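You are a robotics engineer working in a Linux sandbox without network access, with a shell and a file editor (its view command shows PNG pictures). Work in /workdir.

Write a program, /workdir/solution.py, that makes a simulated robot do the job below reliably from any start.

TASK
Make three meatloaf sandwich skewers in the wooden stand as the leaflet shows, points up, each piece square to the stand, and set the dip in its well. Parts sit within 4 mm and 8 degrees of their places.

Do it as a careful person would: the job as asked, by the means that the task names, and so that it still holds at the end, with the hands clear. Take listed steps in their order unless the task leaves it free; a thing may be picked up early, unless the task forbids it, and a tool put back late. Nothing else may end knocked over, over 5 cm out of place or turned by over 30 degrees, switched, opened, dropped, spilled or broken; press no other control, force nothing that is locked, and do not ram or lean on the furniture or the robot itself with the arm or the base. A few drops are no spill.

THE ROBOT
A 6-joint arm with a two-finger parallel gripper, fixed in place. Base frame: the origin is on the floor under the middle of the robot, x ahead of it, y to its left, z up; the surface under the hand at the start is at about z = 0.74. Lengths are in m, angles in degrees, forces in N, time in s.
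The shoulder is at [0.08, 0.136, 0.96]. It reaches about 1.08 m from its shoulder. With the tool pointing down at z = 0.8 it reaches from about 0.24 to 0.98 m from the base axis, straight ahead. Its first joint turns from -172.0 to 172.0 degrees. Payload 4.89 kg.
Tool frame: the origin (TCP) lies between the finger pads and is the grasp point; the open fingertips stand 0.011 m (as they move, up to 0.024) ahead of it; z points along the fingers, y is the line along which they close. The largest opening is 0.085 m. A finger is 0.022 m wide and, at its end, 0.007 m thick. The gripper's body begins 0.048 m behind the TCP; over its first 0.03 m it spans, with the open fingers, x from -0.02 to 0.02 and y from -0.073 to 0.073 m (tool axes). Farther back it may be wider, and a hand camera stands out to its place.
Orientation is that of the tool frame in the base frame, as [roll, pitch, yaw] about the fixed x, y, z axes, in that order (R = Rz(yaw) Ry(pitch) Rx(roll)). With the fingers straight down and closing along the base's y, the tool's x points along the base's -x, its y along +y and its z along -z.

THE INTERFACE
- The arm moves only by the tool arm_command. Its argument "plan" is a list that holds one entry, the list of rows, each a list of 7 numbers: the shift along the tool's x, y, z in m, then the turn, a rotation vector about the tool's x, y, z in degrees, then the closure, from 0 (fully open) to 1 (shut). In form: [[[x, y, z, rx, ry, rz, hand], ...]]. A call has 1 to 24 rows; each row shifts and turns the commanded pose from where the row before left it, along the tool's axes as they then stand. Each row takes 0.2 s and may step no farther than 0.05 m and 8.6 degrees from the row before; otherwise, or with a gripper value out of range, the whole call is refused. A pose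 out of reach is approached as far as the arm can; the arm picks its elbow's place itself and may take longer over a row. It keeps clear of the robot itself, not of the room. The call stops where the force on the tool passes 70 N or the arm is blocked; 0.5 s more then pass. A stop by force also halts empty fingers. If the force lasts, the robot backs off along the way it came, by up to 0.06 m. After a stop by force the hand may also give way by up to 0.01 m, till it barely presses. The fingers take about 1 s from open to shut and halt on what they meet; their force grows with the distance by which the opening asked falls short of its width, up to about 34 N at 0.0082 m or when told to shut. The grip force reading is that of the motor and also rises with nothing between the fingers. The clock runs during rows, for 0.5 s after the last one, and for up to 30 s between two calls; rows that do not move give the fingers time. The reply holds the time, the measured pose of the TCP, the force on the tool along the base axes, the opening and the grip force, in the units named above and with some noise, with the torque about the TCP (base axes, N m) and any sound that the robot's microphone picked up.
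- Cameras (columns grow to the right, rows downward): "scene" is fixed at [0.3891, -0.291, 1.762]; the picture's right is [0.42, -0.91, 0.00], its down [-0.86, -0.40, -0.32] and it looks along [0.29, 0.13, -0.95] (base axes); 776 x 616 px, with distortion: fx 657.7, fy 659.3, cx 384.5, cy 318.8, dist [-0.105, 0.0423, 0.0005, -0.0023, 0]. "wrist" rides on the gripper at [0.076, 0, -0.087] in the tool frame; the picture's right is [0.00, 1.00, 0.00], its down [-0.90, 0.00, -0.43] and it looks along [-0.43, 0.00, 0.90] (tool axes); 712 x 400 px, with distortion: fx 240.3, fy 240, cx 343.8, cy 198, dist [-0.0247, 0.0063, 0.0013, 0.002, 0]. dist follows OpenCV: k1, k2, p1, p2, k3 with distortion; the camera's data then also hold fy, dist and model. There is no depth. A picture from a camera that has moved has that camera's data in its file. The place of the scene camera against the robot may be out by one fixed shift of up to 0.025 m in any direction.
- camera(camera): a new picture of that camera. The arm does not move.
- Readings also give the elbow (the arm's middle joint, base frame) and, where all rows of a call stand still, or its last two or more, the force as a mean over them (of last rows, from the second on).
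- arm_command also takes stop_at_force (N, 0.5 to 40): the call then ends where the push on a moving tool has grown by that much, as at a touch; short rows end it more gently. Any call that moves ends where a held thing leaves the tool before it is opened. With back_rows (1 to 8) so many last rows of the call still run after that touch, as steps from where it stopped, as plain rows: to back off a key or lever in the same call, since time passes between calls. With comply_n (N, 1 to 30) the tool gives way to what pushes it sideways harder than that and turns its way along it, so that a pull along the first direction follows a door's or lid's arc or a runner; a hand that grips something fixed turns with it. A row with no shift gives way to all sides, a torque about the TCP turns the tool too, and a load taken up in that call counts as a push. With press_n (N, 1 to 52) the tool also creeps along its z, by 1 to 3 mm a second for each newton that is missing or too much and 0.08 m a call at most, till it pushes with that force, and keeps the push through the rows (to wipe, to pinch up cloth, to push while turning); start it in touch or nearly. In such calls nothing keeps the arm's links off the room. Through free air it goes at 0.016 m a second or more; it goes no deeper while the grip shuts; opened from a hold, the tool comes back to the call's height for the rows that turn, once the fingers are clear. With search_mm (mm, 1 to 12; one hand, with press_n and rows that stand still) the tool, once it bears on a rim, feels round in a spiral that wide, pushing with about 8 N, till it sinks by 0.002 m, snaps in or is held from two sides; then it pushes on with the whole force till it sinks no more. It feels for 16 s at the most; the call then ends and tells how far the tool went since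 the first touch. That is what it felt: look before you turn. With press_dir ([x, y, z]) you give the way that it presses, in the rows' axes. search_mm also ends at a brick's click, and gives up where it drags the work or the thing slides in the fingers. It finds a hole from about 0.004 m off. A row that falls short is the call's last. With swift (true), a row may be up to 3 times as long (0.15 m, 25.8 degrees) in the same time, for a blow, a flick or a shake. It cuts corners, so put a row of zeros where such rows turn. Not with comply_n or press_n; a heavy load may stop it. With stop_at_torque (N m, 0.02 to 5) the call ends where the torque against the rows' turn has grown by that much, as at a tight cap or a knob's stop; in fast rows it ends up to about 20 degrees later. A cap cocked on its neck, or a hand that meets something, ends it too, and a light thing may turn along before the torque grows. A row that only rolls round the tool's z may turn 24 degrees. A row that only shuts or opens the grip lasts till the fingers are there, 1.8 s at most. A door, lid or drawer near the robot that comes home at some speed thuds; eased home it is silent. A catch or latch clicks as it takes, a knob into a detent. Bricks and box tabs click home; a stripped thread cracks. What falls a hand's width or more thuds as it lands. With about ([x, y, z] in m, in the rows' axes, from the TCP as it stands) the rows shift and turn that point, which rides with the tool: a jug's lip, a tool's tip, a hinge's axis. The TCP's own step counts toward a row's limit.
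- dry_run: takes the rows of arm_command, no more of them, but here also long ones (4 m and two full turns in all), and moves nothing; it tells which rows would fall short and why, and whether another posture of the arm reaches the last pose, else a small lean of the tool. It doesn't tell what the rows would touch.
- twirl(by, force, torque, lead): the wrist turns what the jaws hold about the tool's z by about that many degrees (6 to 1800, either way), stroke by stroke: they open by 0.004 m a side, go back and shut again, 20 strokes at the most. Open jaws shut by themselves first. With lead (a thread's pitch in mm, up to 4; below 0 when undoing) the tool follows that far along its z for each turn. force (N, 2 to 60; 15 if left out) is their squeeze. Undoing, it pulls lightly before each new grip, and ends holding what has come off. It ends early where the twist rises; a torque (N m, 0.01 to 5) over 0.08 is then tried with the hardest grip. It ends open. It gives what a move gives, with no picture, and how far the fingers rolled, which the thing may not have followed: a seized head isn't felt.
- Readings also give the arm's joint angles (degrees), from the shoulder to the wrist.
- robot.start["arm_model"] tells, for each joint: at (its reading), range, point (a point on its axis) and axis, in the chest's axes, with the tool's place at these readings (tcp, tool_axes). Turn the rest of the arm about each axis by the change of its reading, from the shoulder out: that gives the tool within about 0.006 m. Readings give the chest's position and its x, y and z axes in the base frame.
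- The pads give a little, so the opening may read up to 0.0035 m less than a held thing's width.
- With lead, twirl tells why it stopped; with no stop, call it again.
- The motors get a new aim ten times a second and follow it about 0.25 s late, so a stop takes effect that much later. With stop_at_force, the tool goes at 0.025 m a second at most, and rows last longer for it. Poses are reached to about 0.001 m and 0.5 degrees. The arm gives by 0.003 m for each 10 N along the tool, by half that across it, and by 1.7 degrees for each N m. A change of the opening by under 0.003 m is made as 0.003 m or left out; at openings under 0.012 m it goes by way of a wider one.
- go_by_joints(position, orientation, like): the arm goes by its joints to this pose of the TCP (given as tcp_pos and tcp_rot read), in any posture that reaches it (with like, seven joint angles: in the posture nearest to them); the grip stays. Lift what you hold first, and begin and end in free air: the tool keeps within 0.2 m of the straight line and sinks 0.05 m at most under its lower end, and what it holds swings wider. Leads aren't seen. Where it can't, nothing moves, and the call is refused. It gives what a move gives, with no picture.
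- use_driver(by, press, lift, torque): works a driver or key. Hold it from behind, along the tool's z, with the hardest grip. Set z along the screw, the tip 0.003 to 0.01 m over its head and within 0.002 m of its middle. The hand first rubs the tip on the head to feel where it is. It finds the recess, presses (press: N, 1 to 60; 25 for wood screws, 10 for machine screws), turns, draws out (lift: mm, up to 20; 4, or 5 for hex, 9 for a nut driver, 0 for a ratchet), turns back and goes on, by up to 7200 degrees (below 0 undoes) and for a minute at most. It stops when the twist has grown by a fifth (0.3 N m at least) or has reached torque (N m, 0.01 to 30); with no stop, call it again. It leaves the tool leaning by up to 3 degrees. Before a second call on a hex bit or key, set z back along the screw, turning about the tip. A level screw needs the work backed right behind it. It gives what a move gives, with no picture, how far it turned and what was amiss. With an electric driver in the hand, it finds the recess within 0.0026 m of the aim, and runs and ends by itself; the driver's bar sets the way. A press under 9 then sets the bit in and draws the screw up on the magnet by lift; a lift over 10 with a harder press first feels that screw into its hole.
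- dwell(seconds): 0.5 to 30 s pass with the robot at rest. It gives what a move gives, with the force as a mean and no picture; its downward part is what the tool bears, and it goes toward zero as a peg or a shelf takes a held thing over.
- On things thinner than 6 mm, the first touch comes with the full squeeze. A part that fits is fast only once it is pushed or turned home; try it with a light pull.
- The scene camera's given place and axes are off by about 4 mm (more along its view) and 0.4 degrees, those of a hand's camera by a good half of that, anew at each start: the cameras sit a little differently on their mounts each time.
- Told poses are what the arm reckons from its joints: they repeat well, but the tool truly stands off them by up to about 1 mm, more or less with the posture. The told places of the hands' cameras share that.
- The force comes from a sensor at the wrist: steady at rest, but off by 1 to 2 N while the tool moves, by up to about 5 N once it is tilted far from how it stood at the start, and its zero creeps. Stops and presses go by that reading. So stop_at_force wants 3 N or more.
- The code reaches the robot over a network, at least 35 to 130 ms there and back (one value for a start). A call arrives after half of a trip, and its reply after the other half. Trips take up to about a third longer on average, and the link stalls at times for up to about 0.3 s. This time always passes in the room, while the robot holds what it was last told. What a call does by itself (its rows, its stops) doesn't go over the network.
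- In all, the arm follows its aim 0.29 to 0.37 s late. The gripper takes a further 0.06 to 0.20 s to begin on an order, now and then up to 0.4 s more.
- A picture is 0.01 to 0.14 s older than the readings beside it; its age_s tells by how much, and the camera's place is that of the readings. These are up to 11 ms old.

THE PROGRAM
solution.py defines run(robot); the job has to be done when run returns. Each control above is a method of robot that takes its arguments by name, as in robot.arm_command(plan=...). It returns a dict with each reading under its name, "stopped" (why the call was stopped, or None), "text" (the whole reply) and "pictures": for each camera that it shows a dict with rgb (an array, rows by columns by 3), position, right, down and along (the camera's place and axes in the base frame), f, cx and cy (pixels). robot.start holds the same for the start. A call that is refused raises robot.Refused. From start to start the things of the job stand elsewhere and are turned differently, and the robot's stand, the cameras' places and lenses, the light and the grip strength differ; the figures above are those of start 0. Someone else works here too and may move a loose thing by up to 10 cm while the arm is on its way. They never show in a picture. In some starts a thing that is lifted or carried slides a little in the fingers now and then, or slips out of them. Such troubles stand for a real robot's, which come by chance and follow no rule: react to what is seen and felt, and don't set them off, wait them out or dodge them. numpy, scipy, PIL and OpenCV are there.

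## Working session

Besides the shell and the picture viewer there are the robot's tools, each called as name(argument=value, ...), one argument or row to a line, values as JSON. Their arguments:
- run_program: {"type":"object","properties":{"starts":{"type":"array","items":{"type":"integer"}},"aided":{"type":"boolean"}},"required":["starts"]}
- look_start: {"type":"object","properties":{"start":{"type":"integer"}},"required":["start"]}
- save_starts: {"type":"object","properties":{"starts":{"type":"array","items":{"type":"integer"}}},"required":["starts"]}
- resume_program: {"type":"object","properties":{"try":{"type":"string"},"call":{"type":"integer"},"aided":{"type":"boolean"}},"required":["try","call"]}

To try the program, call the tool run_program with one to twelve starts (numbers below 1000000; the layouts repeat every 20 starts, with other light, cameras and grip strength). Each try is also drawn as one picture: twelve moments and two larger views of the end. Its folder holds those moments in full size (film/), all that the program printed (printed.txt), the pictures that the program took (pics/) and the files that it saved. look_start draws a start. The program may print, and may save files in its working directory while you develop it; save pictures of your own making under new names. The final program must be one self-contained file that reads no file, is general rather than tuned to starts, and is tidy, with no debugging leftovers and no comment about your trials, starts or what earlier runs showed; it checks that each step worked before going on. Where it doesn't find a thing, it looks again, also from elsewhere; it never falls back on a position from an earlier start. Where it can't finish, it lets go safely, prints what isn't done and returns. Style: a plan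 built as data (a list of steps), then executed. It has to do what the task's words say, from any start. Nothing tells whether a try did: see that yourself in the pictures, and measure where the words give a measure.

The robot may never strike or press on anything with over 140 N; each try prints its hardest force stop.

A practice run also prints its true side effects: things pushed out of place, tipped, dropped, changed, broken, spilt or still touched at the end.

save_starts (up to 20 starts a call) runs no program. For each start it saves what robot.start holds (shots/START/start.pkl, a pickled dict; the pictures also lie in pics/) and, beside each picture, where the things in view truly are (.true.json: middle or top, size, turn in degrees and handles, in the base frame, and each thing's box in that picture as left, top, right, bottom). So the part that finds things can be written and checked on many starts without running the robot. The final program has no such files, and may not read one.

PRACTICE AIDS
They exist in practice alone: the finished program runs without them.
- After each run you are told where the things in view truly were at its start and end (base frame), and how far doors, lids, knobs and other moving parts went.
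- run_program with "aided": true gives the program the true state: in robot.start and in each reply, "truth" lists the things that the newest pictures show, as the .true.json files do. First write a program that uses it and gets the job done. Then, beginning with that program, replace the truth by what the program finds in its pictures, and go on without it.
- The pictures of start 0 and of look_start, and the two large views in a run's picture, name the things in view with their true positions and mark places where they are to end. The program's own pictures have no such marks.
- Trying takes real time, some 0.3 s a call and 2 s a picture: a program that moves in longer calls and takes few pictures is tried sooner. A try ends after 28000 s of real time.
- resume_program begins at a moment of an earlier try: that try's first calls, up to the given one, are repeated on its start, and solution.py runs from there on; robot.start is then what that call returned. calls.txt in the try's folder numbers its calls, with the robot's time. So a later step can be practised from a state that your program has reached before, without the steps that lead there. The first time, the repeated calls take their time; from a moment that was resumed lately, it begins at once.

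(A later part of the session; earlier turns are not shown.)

```bash
cd /workdir && cat src/a_head.py src/b_view.py src/c_stand.py
```

```text
"""Make three meatloaf sandwich skewers in the wooden stand and set the dip in its well.

The job is the list PLAN near the end of the file; run() works through it.  Every place
comes from the hand camera, whose mounting is first calibrated on the holes of the stand.
Lengths are in metres, forces in newtons and angles in degrees.
"""
from dataclasses import dataclass
from functools import lru_cache
from typing import Callable

import cv2
import numpy as np
from scipy import ndimage, optimize
from scipy.spatial.transform import Rotation


# --------------------------------------------------------------------------- the parts

@dataclass(frozen=True)
class Kind:
    """A sort of loose part."""
    name: str
    width: float
    height: float
    is_round: bool
    count: int
    grips: tuple            # openings for a hold that leaves no dent, the lightest first
    hues: tuple = ()        # of its face in glare and in shade, as log(red / green), log(blue / green)

    @property
    def size(self):
        return np.array([self.width, self.width, self.height])


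TOAST = Kind("toast", 0.046, 0.014, False, 6, (0.0433, 0.0423), ((0.11, -0.34), (0.38, -0.64)))
MEATLOAF = Kind("meatloaf", 0.045, 0.016, False, 3, (0.0423, 0.0415), ((0.20, -0.12), (0.42, -0.36)))
CHEESE = Kind("cheese", 0.047, 0.010, False, 1, (0.0449, 0.0441), ((0.18, -0.80), (0.26, -1.60)))
TOMATO = Kind("tomato", 0.046, 0.010, True, 1, (0.0441,), ((0.55, -0.12), (1.20, -0.54)))
CUCUMBER = Kind("cucumber", 0.044, 0.010, True, 1, (0.0420,), ((-0.07, -0.30), (-0.14, -0.55)))
DIP = Kind("dip", 0.0446, 0.038, True, 1, (0.0425,))
SKEWER = Kind("skewer", 0.0042, 0.105, True, 3, (0.0,))
FOODS = (TOAST, MEATLOAF, CHEESE, TOMATO, CUCUMBER)

TABLE_Z = 0.74                      # first guess only; heights are measured from the stand
BOARD_THICKNESS = 0.012
BOARD_HUE = np.array([-0.13, 0.06])
FOOD_HOLE = 0.007
DIP_RIM = 0.0208                    # radius of the middle of the pot's rim
SKEWER_POINT = 0.008
SKEWER_LEAN = 0.045                 # largest slope that the play of a hole allows
STAND_SIZE = np.array([0.084, 0.300, 0.024])
STAND_HOLE = 0.005
STAND_HOLE_DEPTH = 0.020
STAND_HOLES = (0.112, 0.040, -0.032)    # along the stand from its middle, as on the leaflet
STAND_WELL = -0.108
WELL_RADIUS = 0.0233
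WELL_DEPTH = 0.020
RACK_SIZE = np.array([0.024, 0.126, 0.020])
RACK_PITCH = 0.045

UP = np.array([0.0, 0.0, 1.0])


def dbg(*a): pass #DBG


class Trouble(Exception):
    """A step could not be done."""


# --------------------------------------------------------------------------- geometry

def turn(axis, degrees):
    return Rotation.from_euler(axis, degrees, degrees=True).as_matrix()


def tipped(lean):
    """The rotation by a horizontal rotation vector, in radians."""
    return Rotation.from_rotvec([lean[0], lean[1], 0.0]).as_matrix()


def pointing_down(yaw, pitch=0.0):
    """Tool axes with the fingers down; at yaw 0 the camera is on the robot's side."""
    return turn("z", yaw) @ turn("y", 180.0 + pitch)


def wrap(degrees, period=360.0):
    return (degrees + period / 2) % period - period / 2


def unit(vector):
    return vector / np.linalg.norm(vector, axis=-1, keepdims=True)


def at_height(point, z):
    return np.array([point[0], point[1], z])


def flat_distance(a, b):
    return float(np.hypot(a[0] - b[0], a[1] - b[1]))


def circle(radius, count=24):
    angles = np.arange(count) * 2 * np.pi / count
    return radius * np.column_stack([np.cos(angles), np.sin(angles), np.zeros(count)])


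def plane_grid(middle, half, step):
    """Points of a level rectangle; rows run along x and columns along y."""
    xs, ys = (np.arange(-round(h / step), round(h / step) + 1) * step for h in half)
    return np.stack(np.broadcast_arrays(xs[:, None], ys[None, :], 0.0), -1) + middle


@dataclass
class Block:
    """A box or an upright cylinder, placed by the middle of its top face."""
    top: np.ndarray
    axes: np.ndarray
    size: np.ndarray
    is_round: bool = False
    kind: Kind = None

    @classmethod
    def of(cls, kind, top, axes=None):
        return cls(np.array(top, float), np.eye(3) if axes is None else axes, kind.size, kind.is_round, kind)

    @property
    def middle(self):
        return self.top - self.axes[:, 2] * self.size[2] / 2

    @property
    def yaw(self):
        return float(np.degrees(np.arctan2(self.axes[1, 0], self.axes[0, 0])))

    @property
    def tilt(self):
        return float(np.degrees(np.arccos(np.clip(self.axes[2, 2], -1, 1))))

    def point(self, x=0.0, y=0.0, z=0.0):
        return self.top + self.axes @ [x, y, z]

    def local(self, points):
        return (points - self.top) @ self.axes

    def surface(self, spacing=0.006):
        """Points on the block's sides."""
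        ring = circle(1.0, 32)
        ring /= 1.0 if self.is_round else np.abs(ring).max(1, keepdims=True)
        depths = np.linspace(0, self.size[2], 2 + int(self.size[2] / spacing))
        return self.top + (ring * self.size / 2 - depths[:, None, None] * UP).reshape(-1, 3) @ self.axes.T

    def beside(self, points):
        """Signed distance of points from the block's outline, in the plane of its top."""
        local = self.local(points)[..., :2]
        if self.is_round:
            return np.linalg.norm(local, axis=-1) - self.size[0] / 2
        out = np.abs(local) - self.size[:2] / 2
        return np.linalg.norm(np.maximum(out, 0), axis=-1) + np.minimum(out.max(-1), 0)

    def distance(self, points):
        """Signed distance of points from the block."""
        side = self.beside(points)
        over = np.abs(self.local(points)[..., 2] + self.size[2] / 2) - self.size[2] / 2
        return np.hypot(np.maximum(side, 0), np.maximum(over, 0)) + np.minimum(np.maximum(side, over), 0)


# --------------------------------------------------------------------------- pictures

class View:
    """A picture of the hand camera with its geometry and a correction of its mounting."""

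    def __init__(self, picture, mount=np.zeros(6), hand=()):
        self.rgb = np.asarray(picture["rgb"], np.float32)
        told = np.column_stack([picture[name] for name in ("right", "down", "along")])
        self.told_axes = Rotation.from_matrix(told).as_matrix()
        self.told_position = np.array(picture["position"], float)
        self.focal = np.array([picture["f"], picture.get("fy", picture["f"])])
        self.principal = np.array([picture["cx"], picture["cy"]])
        self.dist = np.array(picture.get("dist", np.zeros(5)), float)
        self.remount(mount)
        self.clear = np.ones(self.rgb.shape[:2], np.float32)
        for corners in hand:
            self.cover(corners)

    def remount(self, mount):
        self.position = self.told_position + self.told_axes @ mount[:3]
        self.axes = self.told_axes @ Rotation.from_rotvec(mount[3:]).as_matrix()

    def cover(self, corners):
        """Mark what a convex body hides."""
        hull = cv2.convexHull(np.round(self.pixels(corners)).astype(np.int32))
        cv2.fillConvexPoly(self.clear, hull, 0.0)
        cv2.polylines(self.clear, [hull], True, 0.0, 7)

    def pixels(self, points):
        local = (points - self.position) @ self.axes
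        x, y = (np.clip(local[..., i] / np.maximum(local[..., 2], 1e-3), -2.5, 2.5) for i in (0, 1))
        k1, k2, p1, p2, k3 = self.dist
        r2 = x * x + y * y
        radial = 1 + r2 * (k1 + r2 * (k2 + r2 * k3))
        bent = np.stack([x * radial + 2 * p1 * x * y + p2 * (r2 + 2 * x * x),
                         y * radial + p1 * (r2 + 2 * y * y) + 2 * p2 * x * y], -1)
        return bent * self.focal + self.principal

    def ray(self, pixel):
        matrix = np.array([[self.focal[0], 0, self.principal[0]], [0, self.focal[1], self.principal[1]], [0, 0, 1]])
        ideal = cv2.undistortPoints(np.array([[pixel]], float), matrix, self.dist)[0, 0]
        return unit(self.axes @ [*ideal, 1.0])

    def slide(self, point, anchor, normal=UP):
        """Where the line of sight through a point meets the plane through an anchor."""
        sight = point - self.position
        return self.position + sight * ((anchor - self.position) @ normal) / (sight @ normal)

    def _sample(self, image, points, border):
        pixels = self.pixels(points).astype(np.float32)
        table = pixels.reshape(len(pixels), -1, 2)
        values = cv2.remap(image, table, None, cv2.INTER_LINEAR, borderMode=border)
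        return values.reshape(pixels.shape[:-1] + image.shape[2:])

    def colours(self, points):
        return self._sample(self.rgb, points, cv2.BORDER_REPLICATE)

    def sees(self, points):
        return self._sample(self.clear, points, cv2.BORDER_CONSTANT) > 0.99


def hue_of(colours):
    logs = np.log(colours + 4.0)
    return np.stack([logs[..., 0] - logs[..., 1], logs[..., 2] - logs[..., 1]], -1)


def blueness(colours):
    """From 0 on wood and food to 1 on the board."""
    ratio = (colours[..., 2] + 4.0) / (colours[..., 0] + 4.0)
    return np.clip((ratio - 0.75) / 0.2, 0, 1)


def peaks(score, floor, reach):
    """Indices of the local maxima above a floor, the highest first."""
    found = np.argwhere((score == ndimage.maximum_filter(score, reach)) & (score > floor))
    return [tuple(index) for index in sorted(found, key=lambda index: -score[tuple(index)])]


def ring_extreme(image, radius, pick, count=12):
    """For each cell, the least or greatest value on a ring of cells round it."""
    shifts = np.round(circle(radius, count)[:, :2]).astype(int)
    return pick([np.roll(image, shift, (0, 1)) for shift in shifts], axis=0)


def find_dots(view, grid, diameter, floor=0.22):
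    """Dark dots of about the given diameter on a level grid of points."""
    step = grid[1, 0, 0] - grid[0, 0, 0]
    light = np.log(view.colours(grid).max(-1) + 8.0)
    light = ndimage.gaussian_filter(light, 0.2 * diameter / step)
    depth = ring_extreme(light, 1.2 * diameter / step, np.min) - light
    depth *= ndimage.minimum_filter(view.sees(grid), round(3 * diameter / step), mode="constant")
    return [grid[index] for index in peaks(depth, floor, round(2 * diameter / step))]


def climb(score, start, steps, rounds=12):
    """Raise a score, which takes a stack of parameter rows, by trying steps that shrink."""
    moves = np.stack(np.meshgrid(*[(0, -1, 1)] * len(start)), -1).reshape(-1, len(start))
    best, steps = np.array(start, float), np.array(steps, float)
    for _ in range(rounds):
        values = score(best + moves * steps)
        best = best + moves[values.argmax()] * steps
        if values.argmax() == 0:
            steps = steps / 2
    return best, float(values.max())


def centre_dot(view, point, diameter, axes=np.eye(3), reach=0.0025):
    """The exact middle of the dark dot within reach of a point, in the plane of the axes; None if there is none."""
    spokes = circle(1.0, 32) @ axes.T
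    blur = max(0.12 * diameter, 0.9 * np.linalg.norm(point - view.position) / view.focal[0])

    def rises(shifts):
        middles = (point + shifts @ axes[:, :2].T)[:, None]
        inner, outer = (view.colours(middles + spokes * (diameter / 2 + k * blur)).max(-1) + 8.0 for k in (-1, 1))
        return (outer - inner) / (outer + inner)

    def score(shifts):
        rise = rises(shifts)
        return (rise / (np.abs(rise) + 0.4)).mean(1)

    shifts = plane_grid(np.zeros(3), (reach, reach), diameter / 14).reshape(-1, 3)[:, :2]
    shift, _ = climb(score, shifts[score(shifts).argmax()], (diameter / 28,) * 2, 6)
    middle = point + axes[:, :2] @ shift
    is_dot = np.percentile(rises(shift[None]), 20) > 0.06
    return middle if is_dot and view.sees(middle + spokes * 0.7 * diameter).all() else None


def triangulate(sightings):
    """The point nearest to lines of sight, given as (view, point), and its largest miss."""
    across = [np.eye(3) - np.outer(*[unit(point - view.position)] * 2) for view, point in sightings]
    origins = [view.position for view, _ in sightings]
    point = np.linalg.solve(sum(across), sum(a @ o for a, o in zip(across, origins)))
    return point, max(np.linalg.norm(a @ (point - o)) for a, o in zip(across, origins))


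# --------------------------------------------------------------------------- the fixed things

def find_stand(view):
    """The stand as a brown rectangle on the blue board, roughly; None if it is not in view."""
    step = 0.004
    top_z = TABLE_Z + BOARD_THICKNESS + STAND_SIZE[2]
    grid = plane_grid(at_height(view.position, top_z), (0.6, 0.6), step)
    seen = view.sees(grid)
    blue = np.where(seen, blueness(view.colours(grid)), 0.5).astype(np.float32)
    patch = plane_grid(np.zeros(3), (0.19, 0.19), step)
    best, stand = 0.6, None
    for yaw in range(-90, 90, 2):
        block = Block(np.zeros(3), turn("z", yaw), STAND_SIZE)
        beside = block.beside(patch)
        inside, band = beside < -0.004, (beside > 0.006) & (beside < 0.022)
        score = cv2.filter2D(blue, -1, (band / band.sum() - inside / inside.sum()).astype(np.float32))
        index = np.unravel_index(score.argmax(), score.shape)
        if score[index] > best:
            best, stand = score[index], Block(grid[index], block.axes, STAND_SIZE)
    return stand


def stand_holes(stand):
    return np.array([stand.point(y=y) for y in STAND_HOLES])


def stand_from_holes(holes):
    along = unit(at_height(holes[0] - holes[-1], 0.0))
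    axes = np.column_stack([np.cross(along, UP), along, UP])
    return Block(holes.mean(0) - along * np.mean(STAND_HOLES), axes, STAND_SIZE)


def orient_stand(view, rough):
    """The stand placed by its three holes, which also tell the end with the well; None if not seen."""
    dots = find_dots(view, plane_grid(rough.top, (0.17, 0.17), 0.001), STAND_HOLE, floor=0.12)
    best, stand = 0.002, None
    for flip in (0, 180):
        guess = stand_holes(Block(rough.top, rough.axes @ turn("z", flip), STAND_SIZE))
        near = [[dot for dot in dots if flat_distance(dot, hole) < 0.014] for hole in guess]
        for holes in (np.array([a, b, c]) for a in near[0] for b in near[1] for c in near[2]):
            miss = np.linalg.norm(holes[0] + holes[2] - 2 * holes[1]) / 2
            if miss < best:
                best, stand = miss, stand_from_holes(holes)
    return stand


def calibrate(views, stand):
    """Fit the camera's mounting and the stand's place to the holes as seen in several views."""
    marks = list(stand_holes(stand))
    sizes = [STAND_HOLE] * 3
    for sighting in spot_foods(views[0], stand.top[2] - STAND_SIZE[2]):
        if 0.02 < stand.beside(sighting.point) < 0.15:
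            marks.append(sighting.point)
            sizes.append(FOOD_HOLE)
    seen = []
    for view in views:
        for index, (mark, size) in enumerate(zip(marks, sizes)):
            dots = find_dots(view, plane_grid(mark, (0.022, 0.022), 0.001), size)
            dot = centre_dot(view, dots[0], size) if dots else None
            if dot is not None and unit(view.position - dot)[2] > 0.5:
                seen.append((view, index, view.pixels(dot)))
    if min(sum(index == hole for _, index, _ in seen) for hole in range(3)) < 3:
        return None

    def unpack(x):
        placed = Block(x[6:9], turn("z", np.degrees(x[9])), STAND_SIZE)
        return x[:6], placed, np.vstack([stand_holes(placed), x[10:].reshape(-1, 3)])

    def misses(x):
        mount, _, points = unpack(x)
        for view in views:
            view.remount(mount)
        in_pictures = [view.pixels(points[index]) - pixel for view, index, pixel in seen]
        return np.concatenate(in_pictures + [mount[:3] / 0.02, mount[3:] / 0.03, x[10:] - start[10:]])

    start = np.concatenate([np.zeros(6), stand.top, [np.radians(stand.yaw)], *marks[3:]])
    fit = optimize.least_squares(misses, start, x_scale=0.001, loss="cauchy", f_scale=0.5)
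    if np.median(np.abs(misses(fit.x)[:2 * len(seen)])) > 0.6:
        return None
    return unpack(fit.x)[:2]


def find_board(views, stand):
    """The blue board, from the straight edges between blue and wood round the stand."""
    step = 0.001
    grid = plane_grid(stand.point(z=-STAND_SIZE[2]), (0.36, 0.62), 0.003)
    blue = sum(view.sees(grid) * (blueness(view.colours(grid)) - 0.5) for view in views) > 0
    labels, _ = ndimage.label(ndimage.binary_opening(blue, iterations=3))
    board = labels == 1 + np.bincount(labels.ravel(), minlength=2)[1:].argmax()
    if board.sum() * 0.003 ** 2 < 0.08:
        return None
    (x, y), size, yaw = cv2.minAreaRect(np.float32(grid[board][:, :2] * 1000))
    middle, size = np.array([x / 1000, y / 1000, grid[0, 0, 2]]), np.array(size) / 1000
    offsets = np.arange(-0.04, 0.02, step)

    def edge(axes, axis, sign):
        lengthwise = np.linspace(-0.45, 0.45, 80)[:, None, None] * size[1 - axis] * axes[:, 1 - axis]
        points = middle + lengthwise + sign * (size[axis] / 2 + offsets[:, None]) * axes[:, axis]
        seen = np.array([view.sees(points).all(1) for view in views])
        blue = np.array([blueness(view.colours(points)) for view in views])[seen].reshape(-1, len(offsets))
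        drop = -ndimage.gaussian_filter1d(blue, 1.5, axis=1, order=1).sum(0)
        return drop.max(), sign * (size[axis] / 2 + offsets[drop.argmax()])

    def sides(axes):
        return np.array([[edge(axes, axis, sign) for sign in (-1, 1)] for axis in (0, 1)])

    axes = max((turn("z", yaw + more) for more in np.arange(-3, 3.1, 0.25)), key=lambda a: sides(a)[..., 0].sum())
    limits = sides(axes)[..., 1]
    return Block(middle + axes[:, :2] @ limits.mean(1), axes, np.array([*np.ptp(limits, axis=1), BOARD_THICKNESS]))


class Clutter:
    """Whatever stands beside the board and is not a part, such as the leaflet, taken as a steep mound."""
    STEP = 0.004
    SLOPE = 0.35

    def __init__(self, views, board, things):
        self.table_z = board.top[2] - BOARD_THICKNESS
        grid = plane_grid(at_height(board.top, self.table_z), (0.40, 0.60), self.STEP)
        self.corner = grid[0, 0, :2]
        beside = board.beside(grid)
        looks, wood = np.zeros(grid.shape[:2]), np.zeros(grid.shape[:2], bool)
        for view in views:
            seen = view.sees(grid)
            hue = hue_of(view.colours(grid))
            fringe = seen & (beside > 0.01) & (beside < 0.035)
            if fringe.sum() > 200:
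                wood |= seen & (np.linalg.norm(hue - np.median(hue[fringe], 0), axis=-1) < 0.13)
                looks += seen
        other = (looks > 0) & ~ndimage.binary_opening(wood) & (beside > 0.008)
        for thing in things:
            other &= thing.beside(grid) > 0.008
        other = ndimage.binary_opening(other, iterations=2)
        self.gap = (ndimage.distance_transform_edt(~other) - ndimage.distance_transform_edt(other)) * self.STEP

    def distance(self, points):
        cells = np.moveaxis((points[..., :2] - self.corner) / self.STEP, -1, 0)
        gap = ndimage.map_coordinates(self.gap, cells, order=1, mode="nearest")
        return gap + self.SLOPE * (points[..., 2] - self.table_z)


# --------------------------------------------------------------------------- the skewers

@dataclass
class Shaft:
    """A standing skewer: a point of its axis inside the hole, and its slope."""
    pivot: np.ndarray
    slope: np.ndarray

    def at(self, z):
        return at_height(self.pivot[:2] + self.slope * (z - self.pivot[2]), z)


def find_rack(views, stand, board):
    """The rack, from the row of three thin upright lines that stand in it; None if they are not seen."""
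    step = 0.002
    reach = np.abs(stand.axes.T @ board.axes) @ board.size / 2
    grid = plane_grid(np.zeros(3), reach[:2], step) @ stand.axes.T + board.top
    total, looks = np.zeros(grid.shape[:2]), np.zeros(grid.shape[:2])
    for view in views:
        sight = (grid - view.position) * [1, 1, 0]
        aside = 0.0045 * np.cross(unit(sight + 1e-9), UP)
        ridge = []
        for height in np.linspace(RACK_SIZE[2] + 0.008, 0.085, 7):
            left, mid, right = (np.log(view.colours(grid + UP * height + k * aside) + 8.0) for k in (-1, 0, 1))
            rise = np.minimum(left - mid, right - mid).clip(0) + np.minimum(mid - left, mid - right).clip(0)
            ridge.append(np.sqrt(np.minimum(rise.max(-1), 0.4)))
        good = view.sees(grid + UP * 0.03) & view.sees(grid + UP * 0.085) & (np.linalg.norm(sight, axis=-1) > 0.08)
        total += good * np.log(ndimage.maximum_filter(np.mean(ridge, 0), 2) + 0.05)
        looks += good
    line = (np.exp(total / np.maximum(looks, 1)) - 0.05) * (looks > 2) * (stand.beside(grid) > 0.008)
    row = np.min([ndimage.shift(line, (0, k * RACK_PITCH / step), order=1) for k in (-1, 0, 1)], axis=0)
    index = np.unravel_index(row.argmax(), row.shape)
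    if row[index] < 0.2:
        return None
    dbg('rack score', row[index], [row[i] for i in peaks(row,0,15)[1:2]])
    return Block(grid[index] + UP * RACK_SIZE[2], stand.axes, RACK_SIZE)


def fit_shaft(views, pivot, low, high, play):
    """Fit the two edges of a standing skewer between two heights, its pivot within play of the given one.

    None if the views show no skewer there.
    """
    step = 0.0002
    offsets = np.arange(-75, 76) * step
    heights = np.arange(low, high, 0.0015)
    shifts = plane_grid(np.zeros(3), (play, play), 0.0004).reshape(-1, 1, 3)
    slopes = plane_grid(np.zeros(3), (SKEWER_LEAN,) * 2, 0.003).reshape(-1, 3)
    slopes = slopes[None, np.linalg.norm(slopes, axis=1) <= SKEWER_LEAN] + UP
    ends = [pivot + shifts + slopes * (z - pivot[2]) for z in (low, high)]
    share = np.linspace(0, 1, len(heights))[:, None, None]
    lines = np.arange(len(offsets))[:, None] * (1 - share) + np.arange(len(offsets)) * share
    scores = []
    for view in views:
        ahead = unit(at_height(pivot - view.position, 0.0))
        aside = np.cross(ahead, UP)
        strip = at_height(pivot, 0.0) + heights[:, None, None] * UP + offsets[:, None] * aside
        seen = view.sees(strip)[:, 40:-40].all(1)
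        if seen.mean() < 0.5:
            continue
        light = np.log(view.colours(strip) + 8.0)
        slope = ndimage.gaussian_filter(light, (1.0, 1.5, 0), order=(0, 1, 0), mode="nearest")
        edge = np.linalg.norm(slope, axis=-1) / step * 0.001
        edge = edge / (edge + 0.3)
        left, right = (ndimage.shift(edge, (0, k * SKEWER.width / 2 / step), order=1) for k in (-1, 1))
        pair = np.sqrt(left * right)
        table = np.mean([np.interp(lines[i], np.arange(len(offsets)), pair[i]) for i in np.flatnonzero(seen)], 0)
        cells = []
        for end in ends:
            sight = end - view.position
            cells.append((sight @ aside) * ((pivot - view.position) @ ahead) / (sight @ ahead) / step + 75)
        scores.append(ndimage.map_coordinates(table, cells, order=1) - np.median(table))
    if len(scores) < 2:
        return None
    score = np.mean(scores, 0)
    i, j = np.unravel_index(score.argmax(), score.shape)
    dbg('shaft', shifts[i, 0, :2] * 1000, np.degrees(slopes[0, j, :2]), np.array([s[i,j] for s in scores]), np.array([s.max() for s in scores]))
    contrast = np.median([one[i, j] for one in scores])
    return Shaft(pivot + shifts[i, 0], slopes[0, j, :2]) if contrast > 0.12 else None
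```

```bash
cd /workdir && cat src/d_things.py
```

```text
# --------------------------------------------------------------------------- the loose things

@dataclass
class Sighting:
    """The hole of a piece in one view, with the look of the face round it."""
    view: View
    point: np.ndarray
    hue: np.ndarray
    mottle: float


def ground_in_view(view, z, step):
    """A level grid under the camera, and where the view on it is steep enough to judge."""
    height = view.position[2] - z
    grid = plane_grid(at_height(view.position, z), (height, height), step)
    good = view.sees(grid) & (np.linalg.norm(grid - at_height(view.position, z), axis=-1) < 1.1 * height)
    rows, columns = np.flatnonzero(good.any(1)), np.flatnonzero(good.any(0))
    return grid[rows[0]:rows[-1] + 1, columns[0]:columns[-1] + 1]


def face_look(view, top, axes=np.eye(3)):
    """The hue of a piece's face, how it changes round the hole, and how mottled it is."""
    disc = top + np.stack([circle(radius, 32) for radius in (0.009, 0.0115, 0.014)], 1) @ axes.T
    colours = view.colours(disc)
    hues = hue_of(colours)
    hue = np.median(hues, (0, 1))
    uneven = np.percentile(np.linalg.norm(hues.mean(1) - hue, axis=-1), 85)
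    green = np.log(colours[..., 1] + 8.0)
    mottle = np.median(np.abs(green - (np.roll(green, 2, 0) + np.roll(green, -2, 0)) / 2))
    return hue, uneven, mottle


def hue_miss(hue, kind):
    """The distance of a hue from those that a kind shows between glare and shade."""
    pale, deep = np.array(kind.hues)
    share = np.clip((hue - pale) @ (deep - pale) / np.sum((deep - pale) ** 2), 0, 1)
    return float(np.linalg.norm(hue - pale - share * (deep - pale)))


def looks_like(hue, kind):
    return hue_miss(hue, kind) < 0.07 + 0.11 * np.linalg.norm(hue)


def colour_cast(views, board):
    """The tint of light and camera, read off the board."""
    grid = plane_grid(np.zeros(3), board.size[:2] / 2, 0.01) @ board.axes.T + board.top
    colours = np.vstack([view.colours(grid)[view.sees(grid)] for view in views])
    return np.median(hue_of(colours[blueness(colours) > 0.9]), 0) - BOARD_HUE


def spot_foods(view, board_z):
    """Pierced pieces in one view: a dark dot in an evenly coloured face."""
    found = []
    for dot in find_dots(view, ground_in_view(view, board_z + 0.012, 0.001), FOOD_HOLE):
        hue, uneven, mottle = face_look(view, dot)
        if uneven < 0.15 + 0.3 * np.linalg.norm(hue) ** 2 and min(hue_miss(hue, kind) for kind in FOODS) < 0.25:
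            dot = centre_dot(view, dot, FOOD_HOLE)
            if dot is not None:
                found.append(Sighting(view, dot, hue, mottle))
    return found


def match_holes(sightings, board_z):
    """Group sightings of the same hole; gives (point, sightings) for each hole."""
    def agrees(sighting, point):
        gap = np.linalg.norm(sighting.view.slide(sighting.point, point) - point)
        return gap < 0.008 * np.linalg.norm(point - sighting.view.position)

    groups = []
    for index, a in enumerate(sightings):
        for b in sightings[:index]:
            apart = unit(a.point - a.view.position) @ unit(b.point - b.view.position) < np.cos(np.radians(12))
            if a.view is not b.view and apart and flat_distance(a.point, b.point) < 0.08:
                point, _ = triangulate([(a.view, a.point), (b.view, b.point)])
                if -0.008 < point[2] - board_z < 0.075 and agrees(a, point):
                    group = [s for s in sightings if agrees(s, point)]
                    groups.append(group)
    holes, used = [], set()
    for group in sorted(groups, key=len, reverse=True):
        if len(group) > 1 and not used & set(map(id, group)):
            used |= set(map(id, group))
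            holes.append((triangulate([(s.view, s.point) for s in group])[0], group))
    return holes


def outline(shape):
    """Points on the upper edge of a kind or a block, in runs of four, and the outward direction at each."""
    if shape.is_round:
        outward = circle(1.0, 48)
        return (outward * shape.size / 2).reshape(-1, 4, 3), outward.reshape(-1, 4, 3)
    outward = np.repeat(circle(1.0, 4), 12, 0)
    lengthwise = np.cross(UP, outward) * np.tile(np.linspace(-0.42, 0.42, 12), 4)[:, None]
    return ((outward / 2 + lengthwise) * shape.size).reshape(-1, 4, 3), outward.reshape(-1, 4, 3)


def edge_support(views, shape, tops, axes):
    """How well the pictures show the edges of a kind or a block, from 0 to 1, for each of a stack of poses."""
    rim, outward = outline(shape)
    rim, outward = (np.einsum("nij,rkj->nrki", axes, v) for v in (rim - 0.0004 * outward, outward))
    normal = axes[:, None, None, :, 2]
    upper = rim + tops[:, None, None] - 0.0004 * normal
    total = weights = 0.0
    for view in views:
        sight = unit(upper - view.position)
        across = unit(np.cross(np.cross(normal, outward), sight))
        across *= 0.9 * np.linalg.norm(tops[0] - view.position) / view.focal[0]
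        facing = np.clip(-(sight * outward).sum(-1).mean(-1) / 0.15, 0, 1)
        for points, weight in ((upper, 1 - 0.6 * facing), (upper - normal * (shape.size[2] - 0.0008), 0.6 * facing)):
            jump = np.log((view.colours(points + across) + 8.0) / (view.colours(points - across) + 8.0))
            jump = np.linalg.norm(jump.mean(2), axis=-1)
            weight = weight * view.sees(points).all(-1)
            total = total + (weight * jump / (jump + 0.25)).sum(-1)
            weights = weights + weight.sum(-1)
    return total / np.maximum(weights, 1e-6)


def leaning_axes(rows):
    """Axes for rows of (yaw, lean about x, lean about y), in degrees."""
    lean = Rotation.from_rotvec(np.column_stack([rows[:, 1:], np.zeros(len(rows))]), degrees=True)
    return (lean * Rotation.from_euler("z", rows[:, :1], degrees=True)).as_matrix()


def fit_piece(views, kind, top, may_lie_flat):
    """The pose of a piece whose hole is at top, and the support that its edges give."""
    def score(rows):
        return edge_support(views, kind, np.tile(top, (len(rows), 1)), leaning_axes(rows))

    yaws = [0.0] if kind.is_round else np.arange(0.0, 90.0, 4.0)
    spin = 0.0 if kind.is_round else 2.0
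    rows = np.array([(yaw, 0, 0) for yaw in yaws])
    flat = climb(score, rows[score(rows).argmax()], (spin, 0, 0), 5)
    rows = np.array([(yaw, *lean[:2]) for yaw in yaws for tilt in (8, 15, 22, 29, 37) for lean in circle(tilt, 2 + tilt // 2)])
    leaning = max((climb(score, row, (spin, 3, 3), 8) for row in rows[np.argsort(-score(rows))[:3]]), key=lambda fit: fit[1])
    is_flat = may_lie_flat and (np.hypot(*leaning[0][1:]) < 8 or leaning[1] < 1.1 * flat[1])
    row, support = flat if is_flat else leaning
    return Block.of(kind, top, leaning_axes(row[None])[0]), support


def find_foods(views, board, stand, cast, wanted):
    """The loose pieces that at least two of the views show, each with its kind and pose."""
    board_z = board.top[2]
    found = []
    for top, group in match_holes([s for view in views for s in spot_foods(view, board_z)], board_z):
        if not wanted(top) or np.median([s.mottle for s in group]) > 0.1:
            continue
        hue = max((s.hue - cast for s in group), key=np.linalg.norm)
        nearest = sorted((s.view for s in group), key=lambda view: np.linalg.norm(view.position - top))[:3]
        best, piece = 0.2, None
        for kind in FOODS:
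            if looks_like(hue, kind):
                rests = min(abs(top[2] - kind.height - z) for z in (board_z, board_z - BOARD_THICKNESS, stand.top[2]))
                thing, support = fit_piece(nearest, kind, top, rests < 0.003)
                thing.support=support; thing.hue=hue; thing.mottle=np.mean([s.mottle for s in group]); thing.miss=hue_miss(hue,kind) #DBG
                if support - hue_miss(hue, kind) > best:
                    best, piece = support - hue_miss(hue, kind), thing
        if piece is not None:
            found.append(piece)
    return found


def rim_support(views, tops, axes):
    """How well the pictures show the pot's white rim, from 0 to 1, for each of a stack of poses."""
    outward = np.einsum("nij,kj->nki", axes, circle(1.0, 32))
    total = weights = 0.0
    for view in views:
        reach = max(0.0028, 2.2 * np.linalg.norm(tops[0] - view.position) / view.focal[0])
        inner, rim, outer = (np.log(view.colours(tops[:, None] + outward * (DIP_RIM + k * reach)) + 8.0) for k in (-1, 0, 1))
        step_in = (rim - inner)[..., 1:].mean(-1).clip(0)
        step_out = (rim - outer).max(-1).clip(0)
        seen = view.sees(tops[:, None] + outward * DIP_RIM)
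        total = total + (seen * (0.6 * step_in / (step_in + 0.4) + 0.4 * step_out / (step_out + 0.2))).sum(-1)
        weights = weights + seen.sum(-1)
    return total / np.maximum(weights, 24)


def fit_pot(views, guess):
    """The pose of the pot whose rim is near a guess, and the support that the rim gives."""
    def score(rows):
        return rim_support(views, rows[:, :3], leaning_axes(np.column_stack([np.zeros(len(rows)), rows[:, 3:]])))

    fits = []
    for lean in (np.zeros(3), *circle(18.0, 6)):
        rows = np.array([(*point, *lean[:2]) for dz in np.arange(-0.012, 0.013, 0.004)
                         for point in plane_grid(guess + UP * dz, (0.012, 0.012), 0.002).reshape(-1, 3)])
        fits.append(climb(score, rows[score(rows).argmax()], (0.001, 0.001, 0.002, 5, 5)))
    row, support = max(fits, key=lambda fit: fit[1])
    if np.hypot(*row[3:]) < 6:
        row, support = climb(score, (*row[:3], 0, 0), (0.0005, 0.0005, 0.0005, 0, 0), 6)
    return Block.of(DIP, row[:3], leaning_axes(np.array([[0, *row[3:]]]))[0]), support


def find_pot(views, board, foods):
    """The pot as a red disc inside a white rim; None if the views do not show it."""
    step = 0.002
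    rim_z = board.top[2] + DIP.height - 0.004
    guesses = []
    for view in views:
        grid = ground_in_view(view, rim_z - 0.006, step)
        red = np.clip((hue_of(view.colours(grid))[..., 0] - 0.5) / 0.3, 0, 1) * view.sees(grid)
        red = ndimage.gaussian_filter(red, 0.008 / step)
        for index in peaks(red, 0.3, 15):
            if all(flat_distance(view.slide(grid[index], food.top), food.top) > 0.02 for food in foods):
                guesses.append((red[index], grid[index]))
    best, pot, tried = 0.3, None, []
    for _, guess in sorted(guesses, key=lambda guess: -guess[0]):
        if len(tried) < 4 and all(flat_distance(guess, other) > 0.02 for other in tried):
            tried.append(guess)
            guess = at_height(np.mean([g for _, g in guesses if flat_distance(g, guess) < 0.02], 0), rim_z)
            showing = [view for view in views if view.sees(guess + circle(0.02, 8)).all()]
            showing = sorted(showing, key=lambda view: np.linalg.norm(view.position - guess))[:3]
            if len(showing) > 1:
                thing, support = fit_pot(showing, guess)
                if support > best:
                    best, pot = support, thing
    return pot


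def fit_stand(views, guess, reach):
    """The stand placed by its edges, within reach of a guess; None if the views show no such edges."""
    def axes_of(rows):
        return guess.axes @ leaning_axes(np.column_stack([rows[:, 2], np.zeros((len(rows), 2))]))

    def score(rows):
        return edge_support(views, guess, guess.top + rows[:, :2] @ guess.axes[:, :2].T, axes_of(rows))

    shifts = plane_grid(np.zeros(3), (reach, reach), 0.001).reshape(-1, 3)
    rows = np.array([(x, y, yaw) for x, y, _ in shifts for yaw in np.arange(-300 * reach, 301 * reach, 0.3)])
    row, support = climb(score, rows[score(rows).argmax()], (0.0005, 0.0005, 0.15), 8)
    dbg('fit_stand', row * [1000, 1000, 1], round(support, 2))
    return Block(guess.point(*row[:2]), axes_of(row[None])[0], STAND_SIZE) if support > 0.3 else None


def sight_top(view, thing, reach):
    """Where one view puts the middle of a thing's top, within reach and in the plane of that top; else None."""
    if thing.kind is not DIP:
        return centre_dot(view, thing.top, FOOD_HOLE, thing.axes, reach)

    def score(shifts):
        return rim_support([view], thing.top + shifts @ thing.axes[:, :2].T, np.tile(thing.axes, (len(shifts), 1, 1)))

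    shifts = plane_grid(np.zeros(3), (reach, reach), 0.001).reshape(-1, 3)[:, :2]
    shift, support = climb(score, shifts[score(shifts).argmax()], (0.0005, 0.0005), 6)
    dbg('rim', round(support, 2))
    return thing.top + thing.axes[:, :2] @ shift if support > 0.35 else None


def lies_as_known(view, thing):
    """Whether a view shows a thing where it is thought to be, and turned that way."""
    top = sight_top(view, thing, 0.004)
    dbg('lies_as_known', None if top is None else (thing.local(top) * 1000, thing.kind is DIP or edge_support([view], thing.kind, top[None], thing.axes[None])))
    if top is None or np.linalg.norm(top - thing.top) > 0.0025:
        return False
    return thing.is_round or edge_support([view], thing.kind, top[None], thing.axes[None])[0] > 0.25


def fit_stacked(views, kind, top, cast):
    """The pose of a level piece on a skewer, with its top near a point; None if there is no such piece."""
    def score(rows):
        return edge_support(views, kind, rows[:, :3], leaning_axes(np.column_stack([rows[:, 3], np.zeros((len(rows), 2))])))

    yaws = [0.0] if kind.is_round else np.arange(-45.0, 45.0, 3.0)
    rows = np.array([(*point, yaw) for point in plane_grid(top, (0.0036, 0.0036), 0.0012).reshape(-1, 3) for yaw in yaws])
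    row, support = climb(score, rows[score(rows).argmax()], (0.0006, 0.0006, 0.0006, 0.0 if kind.is_round else 1.5))
    hue = max((face_look(view, row[:3])[0] - cast for view in views), key=np.linalg.norm)
    dbg('fit_stacked', kind.name, (row[:3] - top) * 1000, row[3], round(support, 2), hue, round(hue_miss(hue, kind), 2))
    return Block.of(kind, row[:3], turn("z", row[3])) if support > 0.3 and looks_like(hue, kind) else None
```

```bash
cd /workdir && cat src/e_hand.py
```

```text
# --------------------------------------------------------------------------- the arm

FULL_OPENING = 0.085
PAD_HALF_WIDTH = 0.011
PALM = 0.048                        # behind the TCP
CAMERA = np.array([0.076, 0.0, -0.087])
BASE_AXIS = np.array([0.06, 0.0, 0.96])
ARM_SPAN = 0.802                    # shoulder to wrist with the elbow still a little bent
WRIST_ASIDE, WRIST_LINK, WRIST_TO_TCP, WRIST_RADIUS = 0.134, 0.100, 0.242, 0.07
ROLL_LIMIT = 160.0
FIRM = 2.0                          # grip force that is enough for food, which dents from 7 N on
STILL = (0.0,) * 6
HOVER = 0.032                       # over a thing, before taking it and after leaving it


def fingertip(opening):
    """How far the fingertips stand ahead of the TCP."""
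    return 0.011 + 0.92 * (np.sqrt(0.05715 ** 2 - (opening / 2 - 0.0049) ** 2) - 0.043)


def heading(axes):
    """The tool's yaw, as in pointing_down."""
    return float(np.degrees(np.arctan2(-axes[0, 1], axes[1, 1])))


def hand_boxes(opening):
    """The hand as boxes (low corner, high corner) in the tool frame; the last three are out of the camera's view."""
    tip, half = fingertip(opening), opening / 2
    finger = [((-PAD_HALF_WIDTH, half, tip - 0.007), (PAD_HALF_WIDTH, half + 0.0075, tip)),
              ((-PAD_HALF_WIDTH, half, tip - 0.038), (PAD_HALF_WIDTH, half + 0.0125, tip - 0.007)),
              ((-0.02, half, tip - 0.065), (0.02, half + 0.031, tip - 0.038)),
              ((-0.02, half, -0.10), (0.02, min(half + 0.045, 0.074), tip - 0.065))]
    boxes = finger + [((x0, -y1, z0), (x1, -y0, z1)) for (x0, y0, z0), (x1, y1, z1) in finger]
    boxes += [((-0.02, -0.045, -0.08), (0.02, 0.045, -PALM)),
              ((-0.04, -0.04, -0.20), (0.04, 0.04, -0.08)),
              ((0.068, -0.018, -0.12), (0.107, 0.018, -0.078)),
              ((-0.062, -0.022, -0.127), (-0.035, 0.022, -0.078))]
    return np.array(boxes)


def box_points(low, high, spacing=np.inf):
    """Points on the faces of a box; its corners alone if no spacing is given."""
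    lines = [np.linspace(a, b, 2 + int((b - a) / spacing)) for a, b in zip(low, high)]
    points = np.stack(np.meshgrid(*lines), -1).reshape(-1, 3)
    return points[(np.isclose(points, low) | np.isclose(points, high)).any(1)]


@lru_cache(maxsize=None)
def hand_points(opening):
    return np.vstack([box_points(low, high, 0.004 if high[2] > -0.02 else 0.009) for low, high in hand_boxes(opening)])


def wrist_joints(position, axes):
    """The middles of the two wrist housings and the arm's azimuth for a tool pose."""
    last = position - WRIST_TO_TCP * axes[:, 2]
    out = last - BASE_AXIS
    azimuth = np.arctan2(out[1], out[0]) - np.arcsin(min(1.0, WRIST_ASIDE / np.hypot(out[0], out[1])))
    shoulder_axis = np.array([-np.sin(azimuth), np.cos(azimuth), 0.0])
    first = last - WRIST_ASIDE * shoulder_axis - WRIST_LINK * unit(np.cross(axes[:, 2], shoulder_axis))
    return np.array([first, last]), np.degrees(azimuth)


def in_reach(position, axes):
    joints, azimuth = wrist_joints(position, axes)
    return 0.25 < np.linalg.norm(joints[0] - BASE_AXIS) < ARM_SPAN and abs(azimuth - heading(axes)) < ROLL_LIMIT


def drawn_in(position, axes):
    """The position, drawn toward the robot as far as needed to be within the span of the arm."""
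    inward = unit(at_height(BASE_AXIS - position, 0.0))
    for _ in range(20):
        excess = np.linalg.norm(wrist_joints(position, axes)[0][0] - BASE_AXIS) - ARM_SPAN
        if excess < 0:
            break
        position = position + inward * (excess + 0.0005)
    return position


def between(start, end, share):
    """The pose at a share of the way between two poses; the tool never turns through its back."""
    yaws = heading(start[1]), heading(end[1])
    first, last = turn("z", -yaws[0]) @ start[1], turn("z", -yaws[1]) @ end[1]
    lean = Rotation.from_rotvec(share * Rotation.from_matrix(first.T @ last).as_rotvec()).as_matrix()
    return start[0] + share * (end[0] - start[0]), turn("z", yaws[0] + share * (yaws[1] - yaws[0])) @ first @ lean


def route(start, end, step):
    """Poses from one to another, at most a step or a row apart, straight where that keeps them in reach."""
    swing = abs(heading(end[1]) - heading(start[1])) + np.degrees(np.arccos(np.clip(start[1][:, 2] @ end[1][:, 2], -1, 1)))
    count = int(max(1, np.ceil(np.linalg.norm(end[0] - start[0]) / step), np.ceil(swing / 7.5)))
    while True:
        inner = [between(start, end, k / count) for k in range(1, count)]
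        poses = [start, *((drawn_in(*pose), pose[1]) for pose in inner), end]
        if count > 200 or max(np.linalg.norm(b[0] - a[0]) for a, b in zip(poses, poses[1:])) < 0.049:
            return poses
        count += 1 + count // 4


class Hand:
    """Moves the tool to poses in the base frame and keeps track of the commanded pose and of what is held."""

    def __init__(self, robot):
        self.robot = robot
        self.reading = robot.start
        self.position, self.axes = self.measured()
        self.opening = FULL_OPENING
        self.mount = np.zeros(6)
        self.load = None            # what is held, as a Block in the tool frame

    def measured(self):
        axes = Rotation.from_euler("xyz", self.reading["tcp_rot"], degrees=True).as_matrix()
        return np.array(self.reading["tcp_pos"], float), axes

    def command(self, rows, **options):
        """Run rows with the present opening; gives the reason if something stopped the arm."""
        closure = float(np.clip(1 - self.opening / FULL_OPENING, 0, 1))
        try:
            self.reading = self.robot.arm_command(plan=[[[*map(float, row), closure] for row in rows]], **options)
        except self.robot.Refused as refusal:
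            raise Trouble(f"the robot refused a move ({refusal})") from refusal
        stopped = self.reading["stopped"]
        if stopped:
            self.position, self.axes = self.measured()
            dbg('stopped', stopped[:60], self.reading['force'], self.position, self.reading['width'], self.reading['finger_force'])
        return stopped

    def move(self, position, axes=None, step=0.045, force=None):
        """Go to a pose; with a force, stop at a touch.  Tells whether the pose was reached."""
        end = np.array(position, float), self.axes if axes is None else axes
        options = {} if force is None else {"stop_at_force": force}
        for _ in range(8):
            poses = route((self.position, self.axes), end, step)[:24]
            rows = [[*(a[1].T @ (b[0] - a[0])), *Rotation.from_matrix(a[1].T @ b[1]).as_rotvec(degrees=True)]
                    for a, b in zip(poses, poses[1:])]
            stopped = self.command(rows + [STILL], **options)
            on_track = not stopped and np.linalg.norm(self.measured()[0] - poses[-1][0]) < 0.004
            self.position, self.axes = between(poses[-1], self.measured(), 0.3 if on_track else 1.0)
            self.mind_load()
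            if on_track and poses[-1] is end:
                return True
            if stopped and "left the tool" not in stopped:
                break
        if force is None:
            raise Trouble(f"the arm did not get there ({stopped or 'out of reach'})")
        return False

    def shift(self, way, step=0.012, force=None):
        return self.move(drawn_in(self.position + way, self.axes), step=step, force=force)

    def set_opening(self, opening):
        self.opening = float(np.clip(opening, 0.0, FULL_OPENING))
        self.command([STILL] * 2)

    def close_on(self, kind):
        """Close for a light hold; tells whether the opening then suits such a thing."""
        for opening in kind.grips:
            if opening != kind.grips[0]:
                self.set_opening(kind.width + 0.004)        # the jaws make no small changes
            self.set_opening(opening)
            self.command([STILL])
            dbg('grip', kind.name, round(opening * 1000, 1), self.reading['width'], self.reading['finger_force'], self.reading['force'])
            if self.reading["finger_force"] > FIRM:
                break
        return -0.005 < self.reading["width"] - kind.width < 0.003

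    def mind_load(self):
        """Notice the loss of what is held; where the fingers do not feel it clearly, look for it."""
        if self.load is not None:
            felt = self.reading["width"] > self.opening + 0.0006 and self.reading["finger_force"] > FIRM
            if not felt and (self.load.kind is SKEWER or self.sight_load() is None):
                name, self.load = self.load.kind.name, None
                raise Trouble(f"the {name} slipped out of the fingers")

    def hold(self, thing):
        """Note a thing as held: the pads have centred it and turned it square to themselves."""
        held = self.to_tool(thing)
        swing = np.degrees(np.arctan2(-held.axes[0, 2], -held.axes[2, 2]))
        self.load = Block.of(thing.kind, held.top * [1, 0, 1], turn("y", 180.0 + swing))

    def release(self, opening):
        self.load = None
        self.set_opening(opening)

    def sight_load(self):
        """How far a picture puts the held thing from its noted place, in the tool frame; None if it is not seen."""
        held = self.to_base(self.load)
        top = sight_top(self.look(), held, 0.010)
        dbg('load', held.kind.name, self.load.top * 1000, None if top is None else self.measured()[1].T @ (top - held.top) * 1000, self.reading['finger_force'])
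        return None if top is None else self.measured()[1].T @ (top - held.top)

    def load_stays(self, within):
        """Whether the held thing is seen near its noted place, which is then corrected."""
        off = self.sight_load()
        if off is None or np.linalg.norm(off) > within:
            return False
        self.load.top = self.load.top + off
        return True

    def check_load(self):
        if not self.load_stays(0.002):
            raise Trouble(f"the {self.load.kind.name} has slid in the fingers")

    def holds_level(self):
        return self.load.tilt > 173

    def outline(self):
        """Points on the hand and on what it holds, in the tool frame."""
        points = hand_points(self.opening)
        return points if self.load is None else np.vstack([points, self.load.surface()])

    def to_tool(self, block):
        position, axes = self.measured()
        return Block(axes.T @ (block.top - position), axes.T @ block.axes, block.size, block.is_round, block.kind)

    def to_base(self, block):
        position, axes = self.measured()
        return Block(position + axes @ block.top, axes @ block.axes, block.size, block.is_round, block.kind)

    def pose_for(self, top, axes):
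        """The tool pose that gives the held thing this pose."""
        tool_axes = axes @ self.load.axes.T
        return top - tool_axes @ self.load.top, tool_axes

    def look(self):
        position, axes = self.measured()
        picture = self.robot.camera(camera="wrist")["pictures"]["wrist"]
        boxes = hand_boxes(self.reading["width"])[:-3]
        return View(picture, self.mount, [position + box_points(*box) @ axes.T for box in boxes])

    def look_past_load(self):
        view = self.look()
        if self.load is not None:
            view.cover(self.to_base(self.load).surface())
        return view
```

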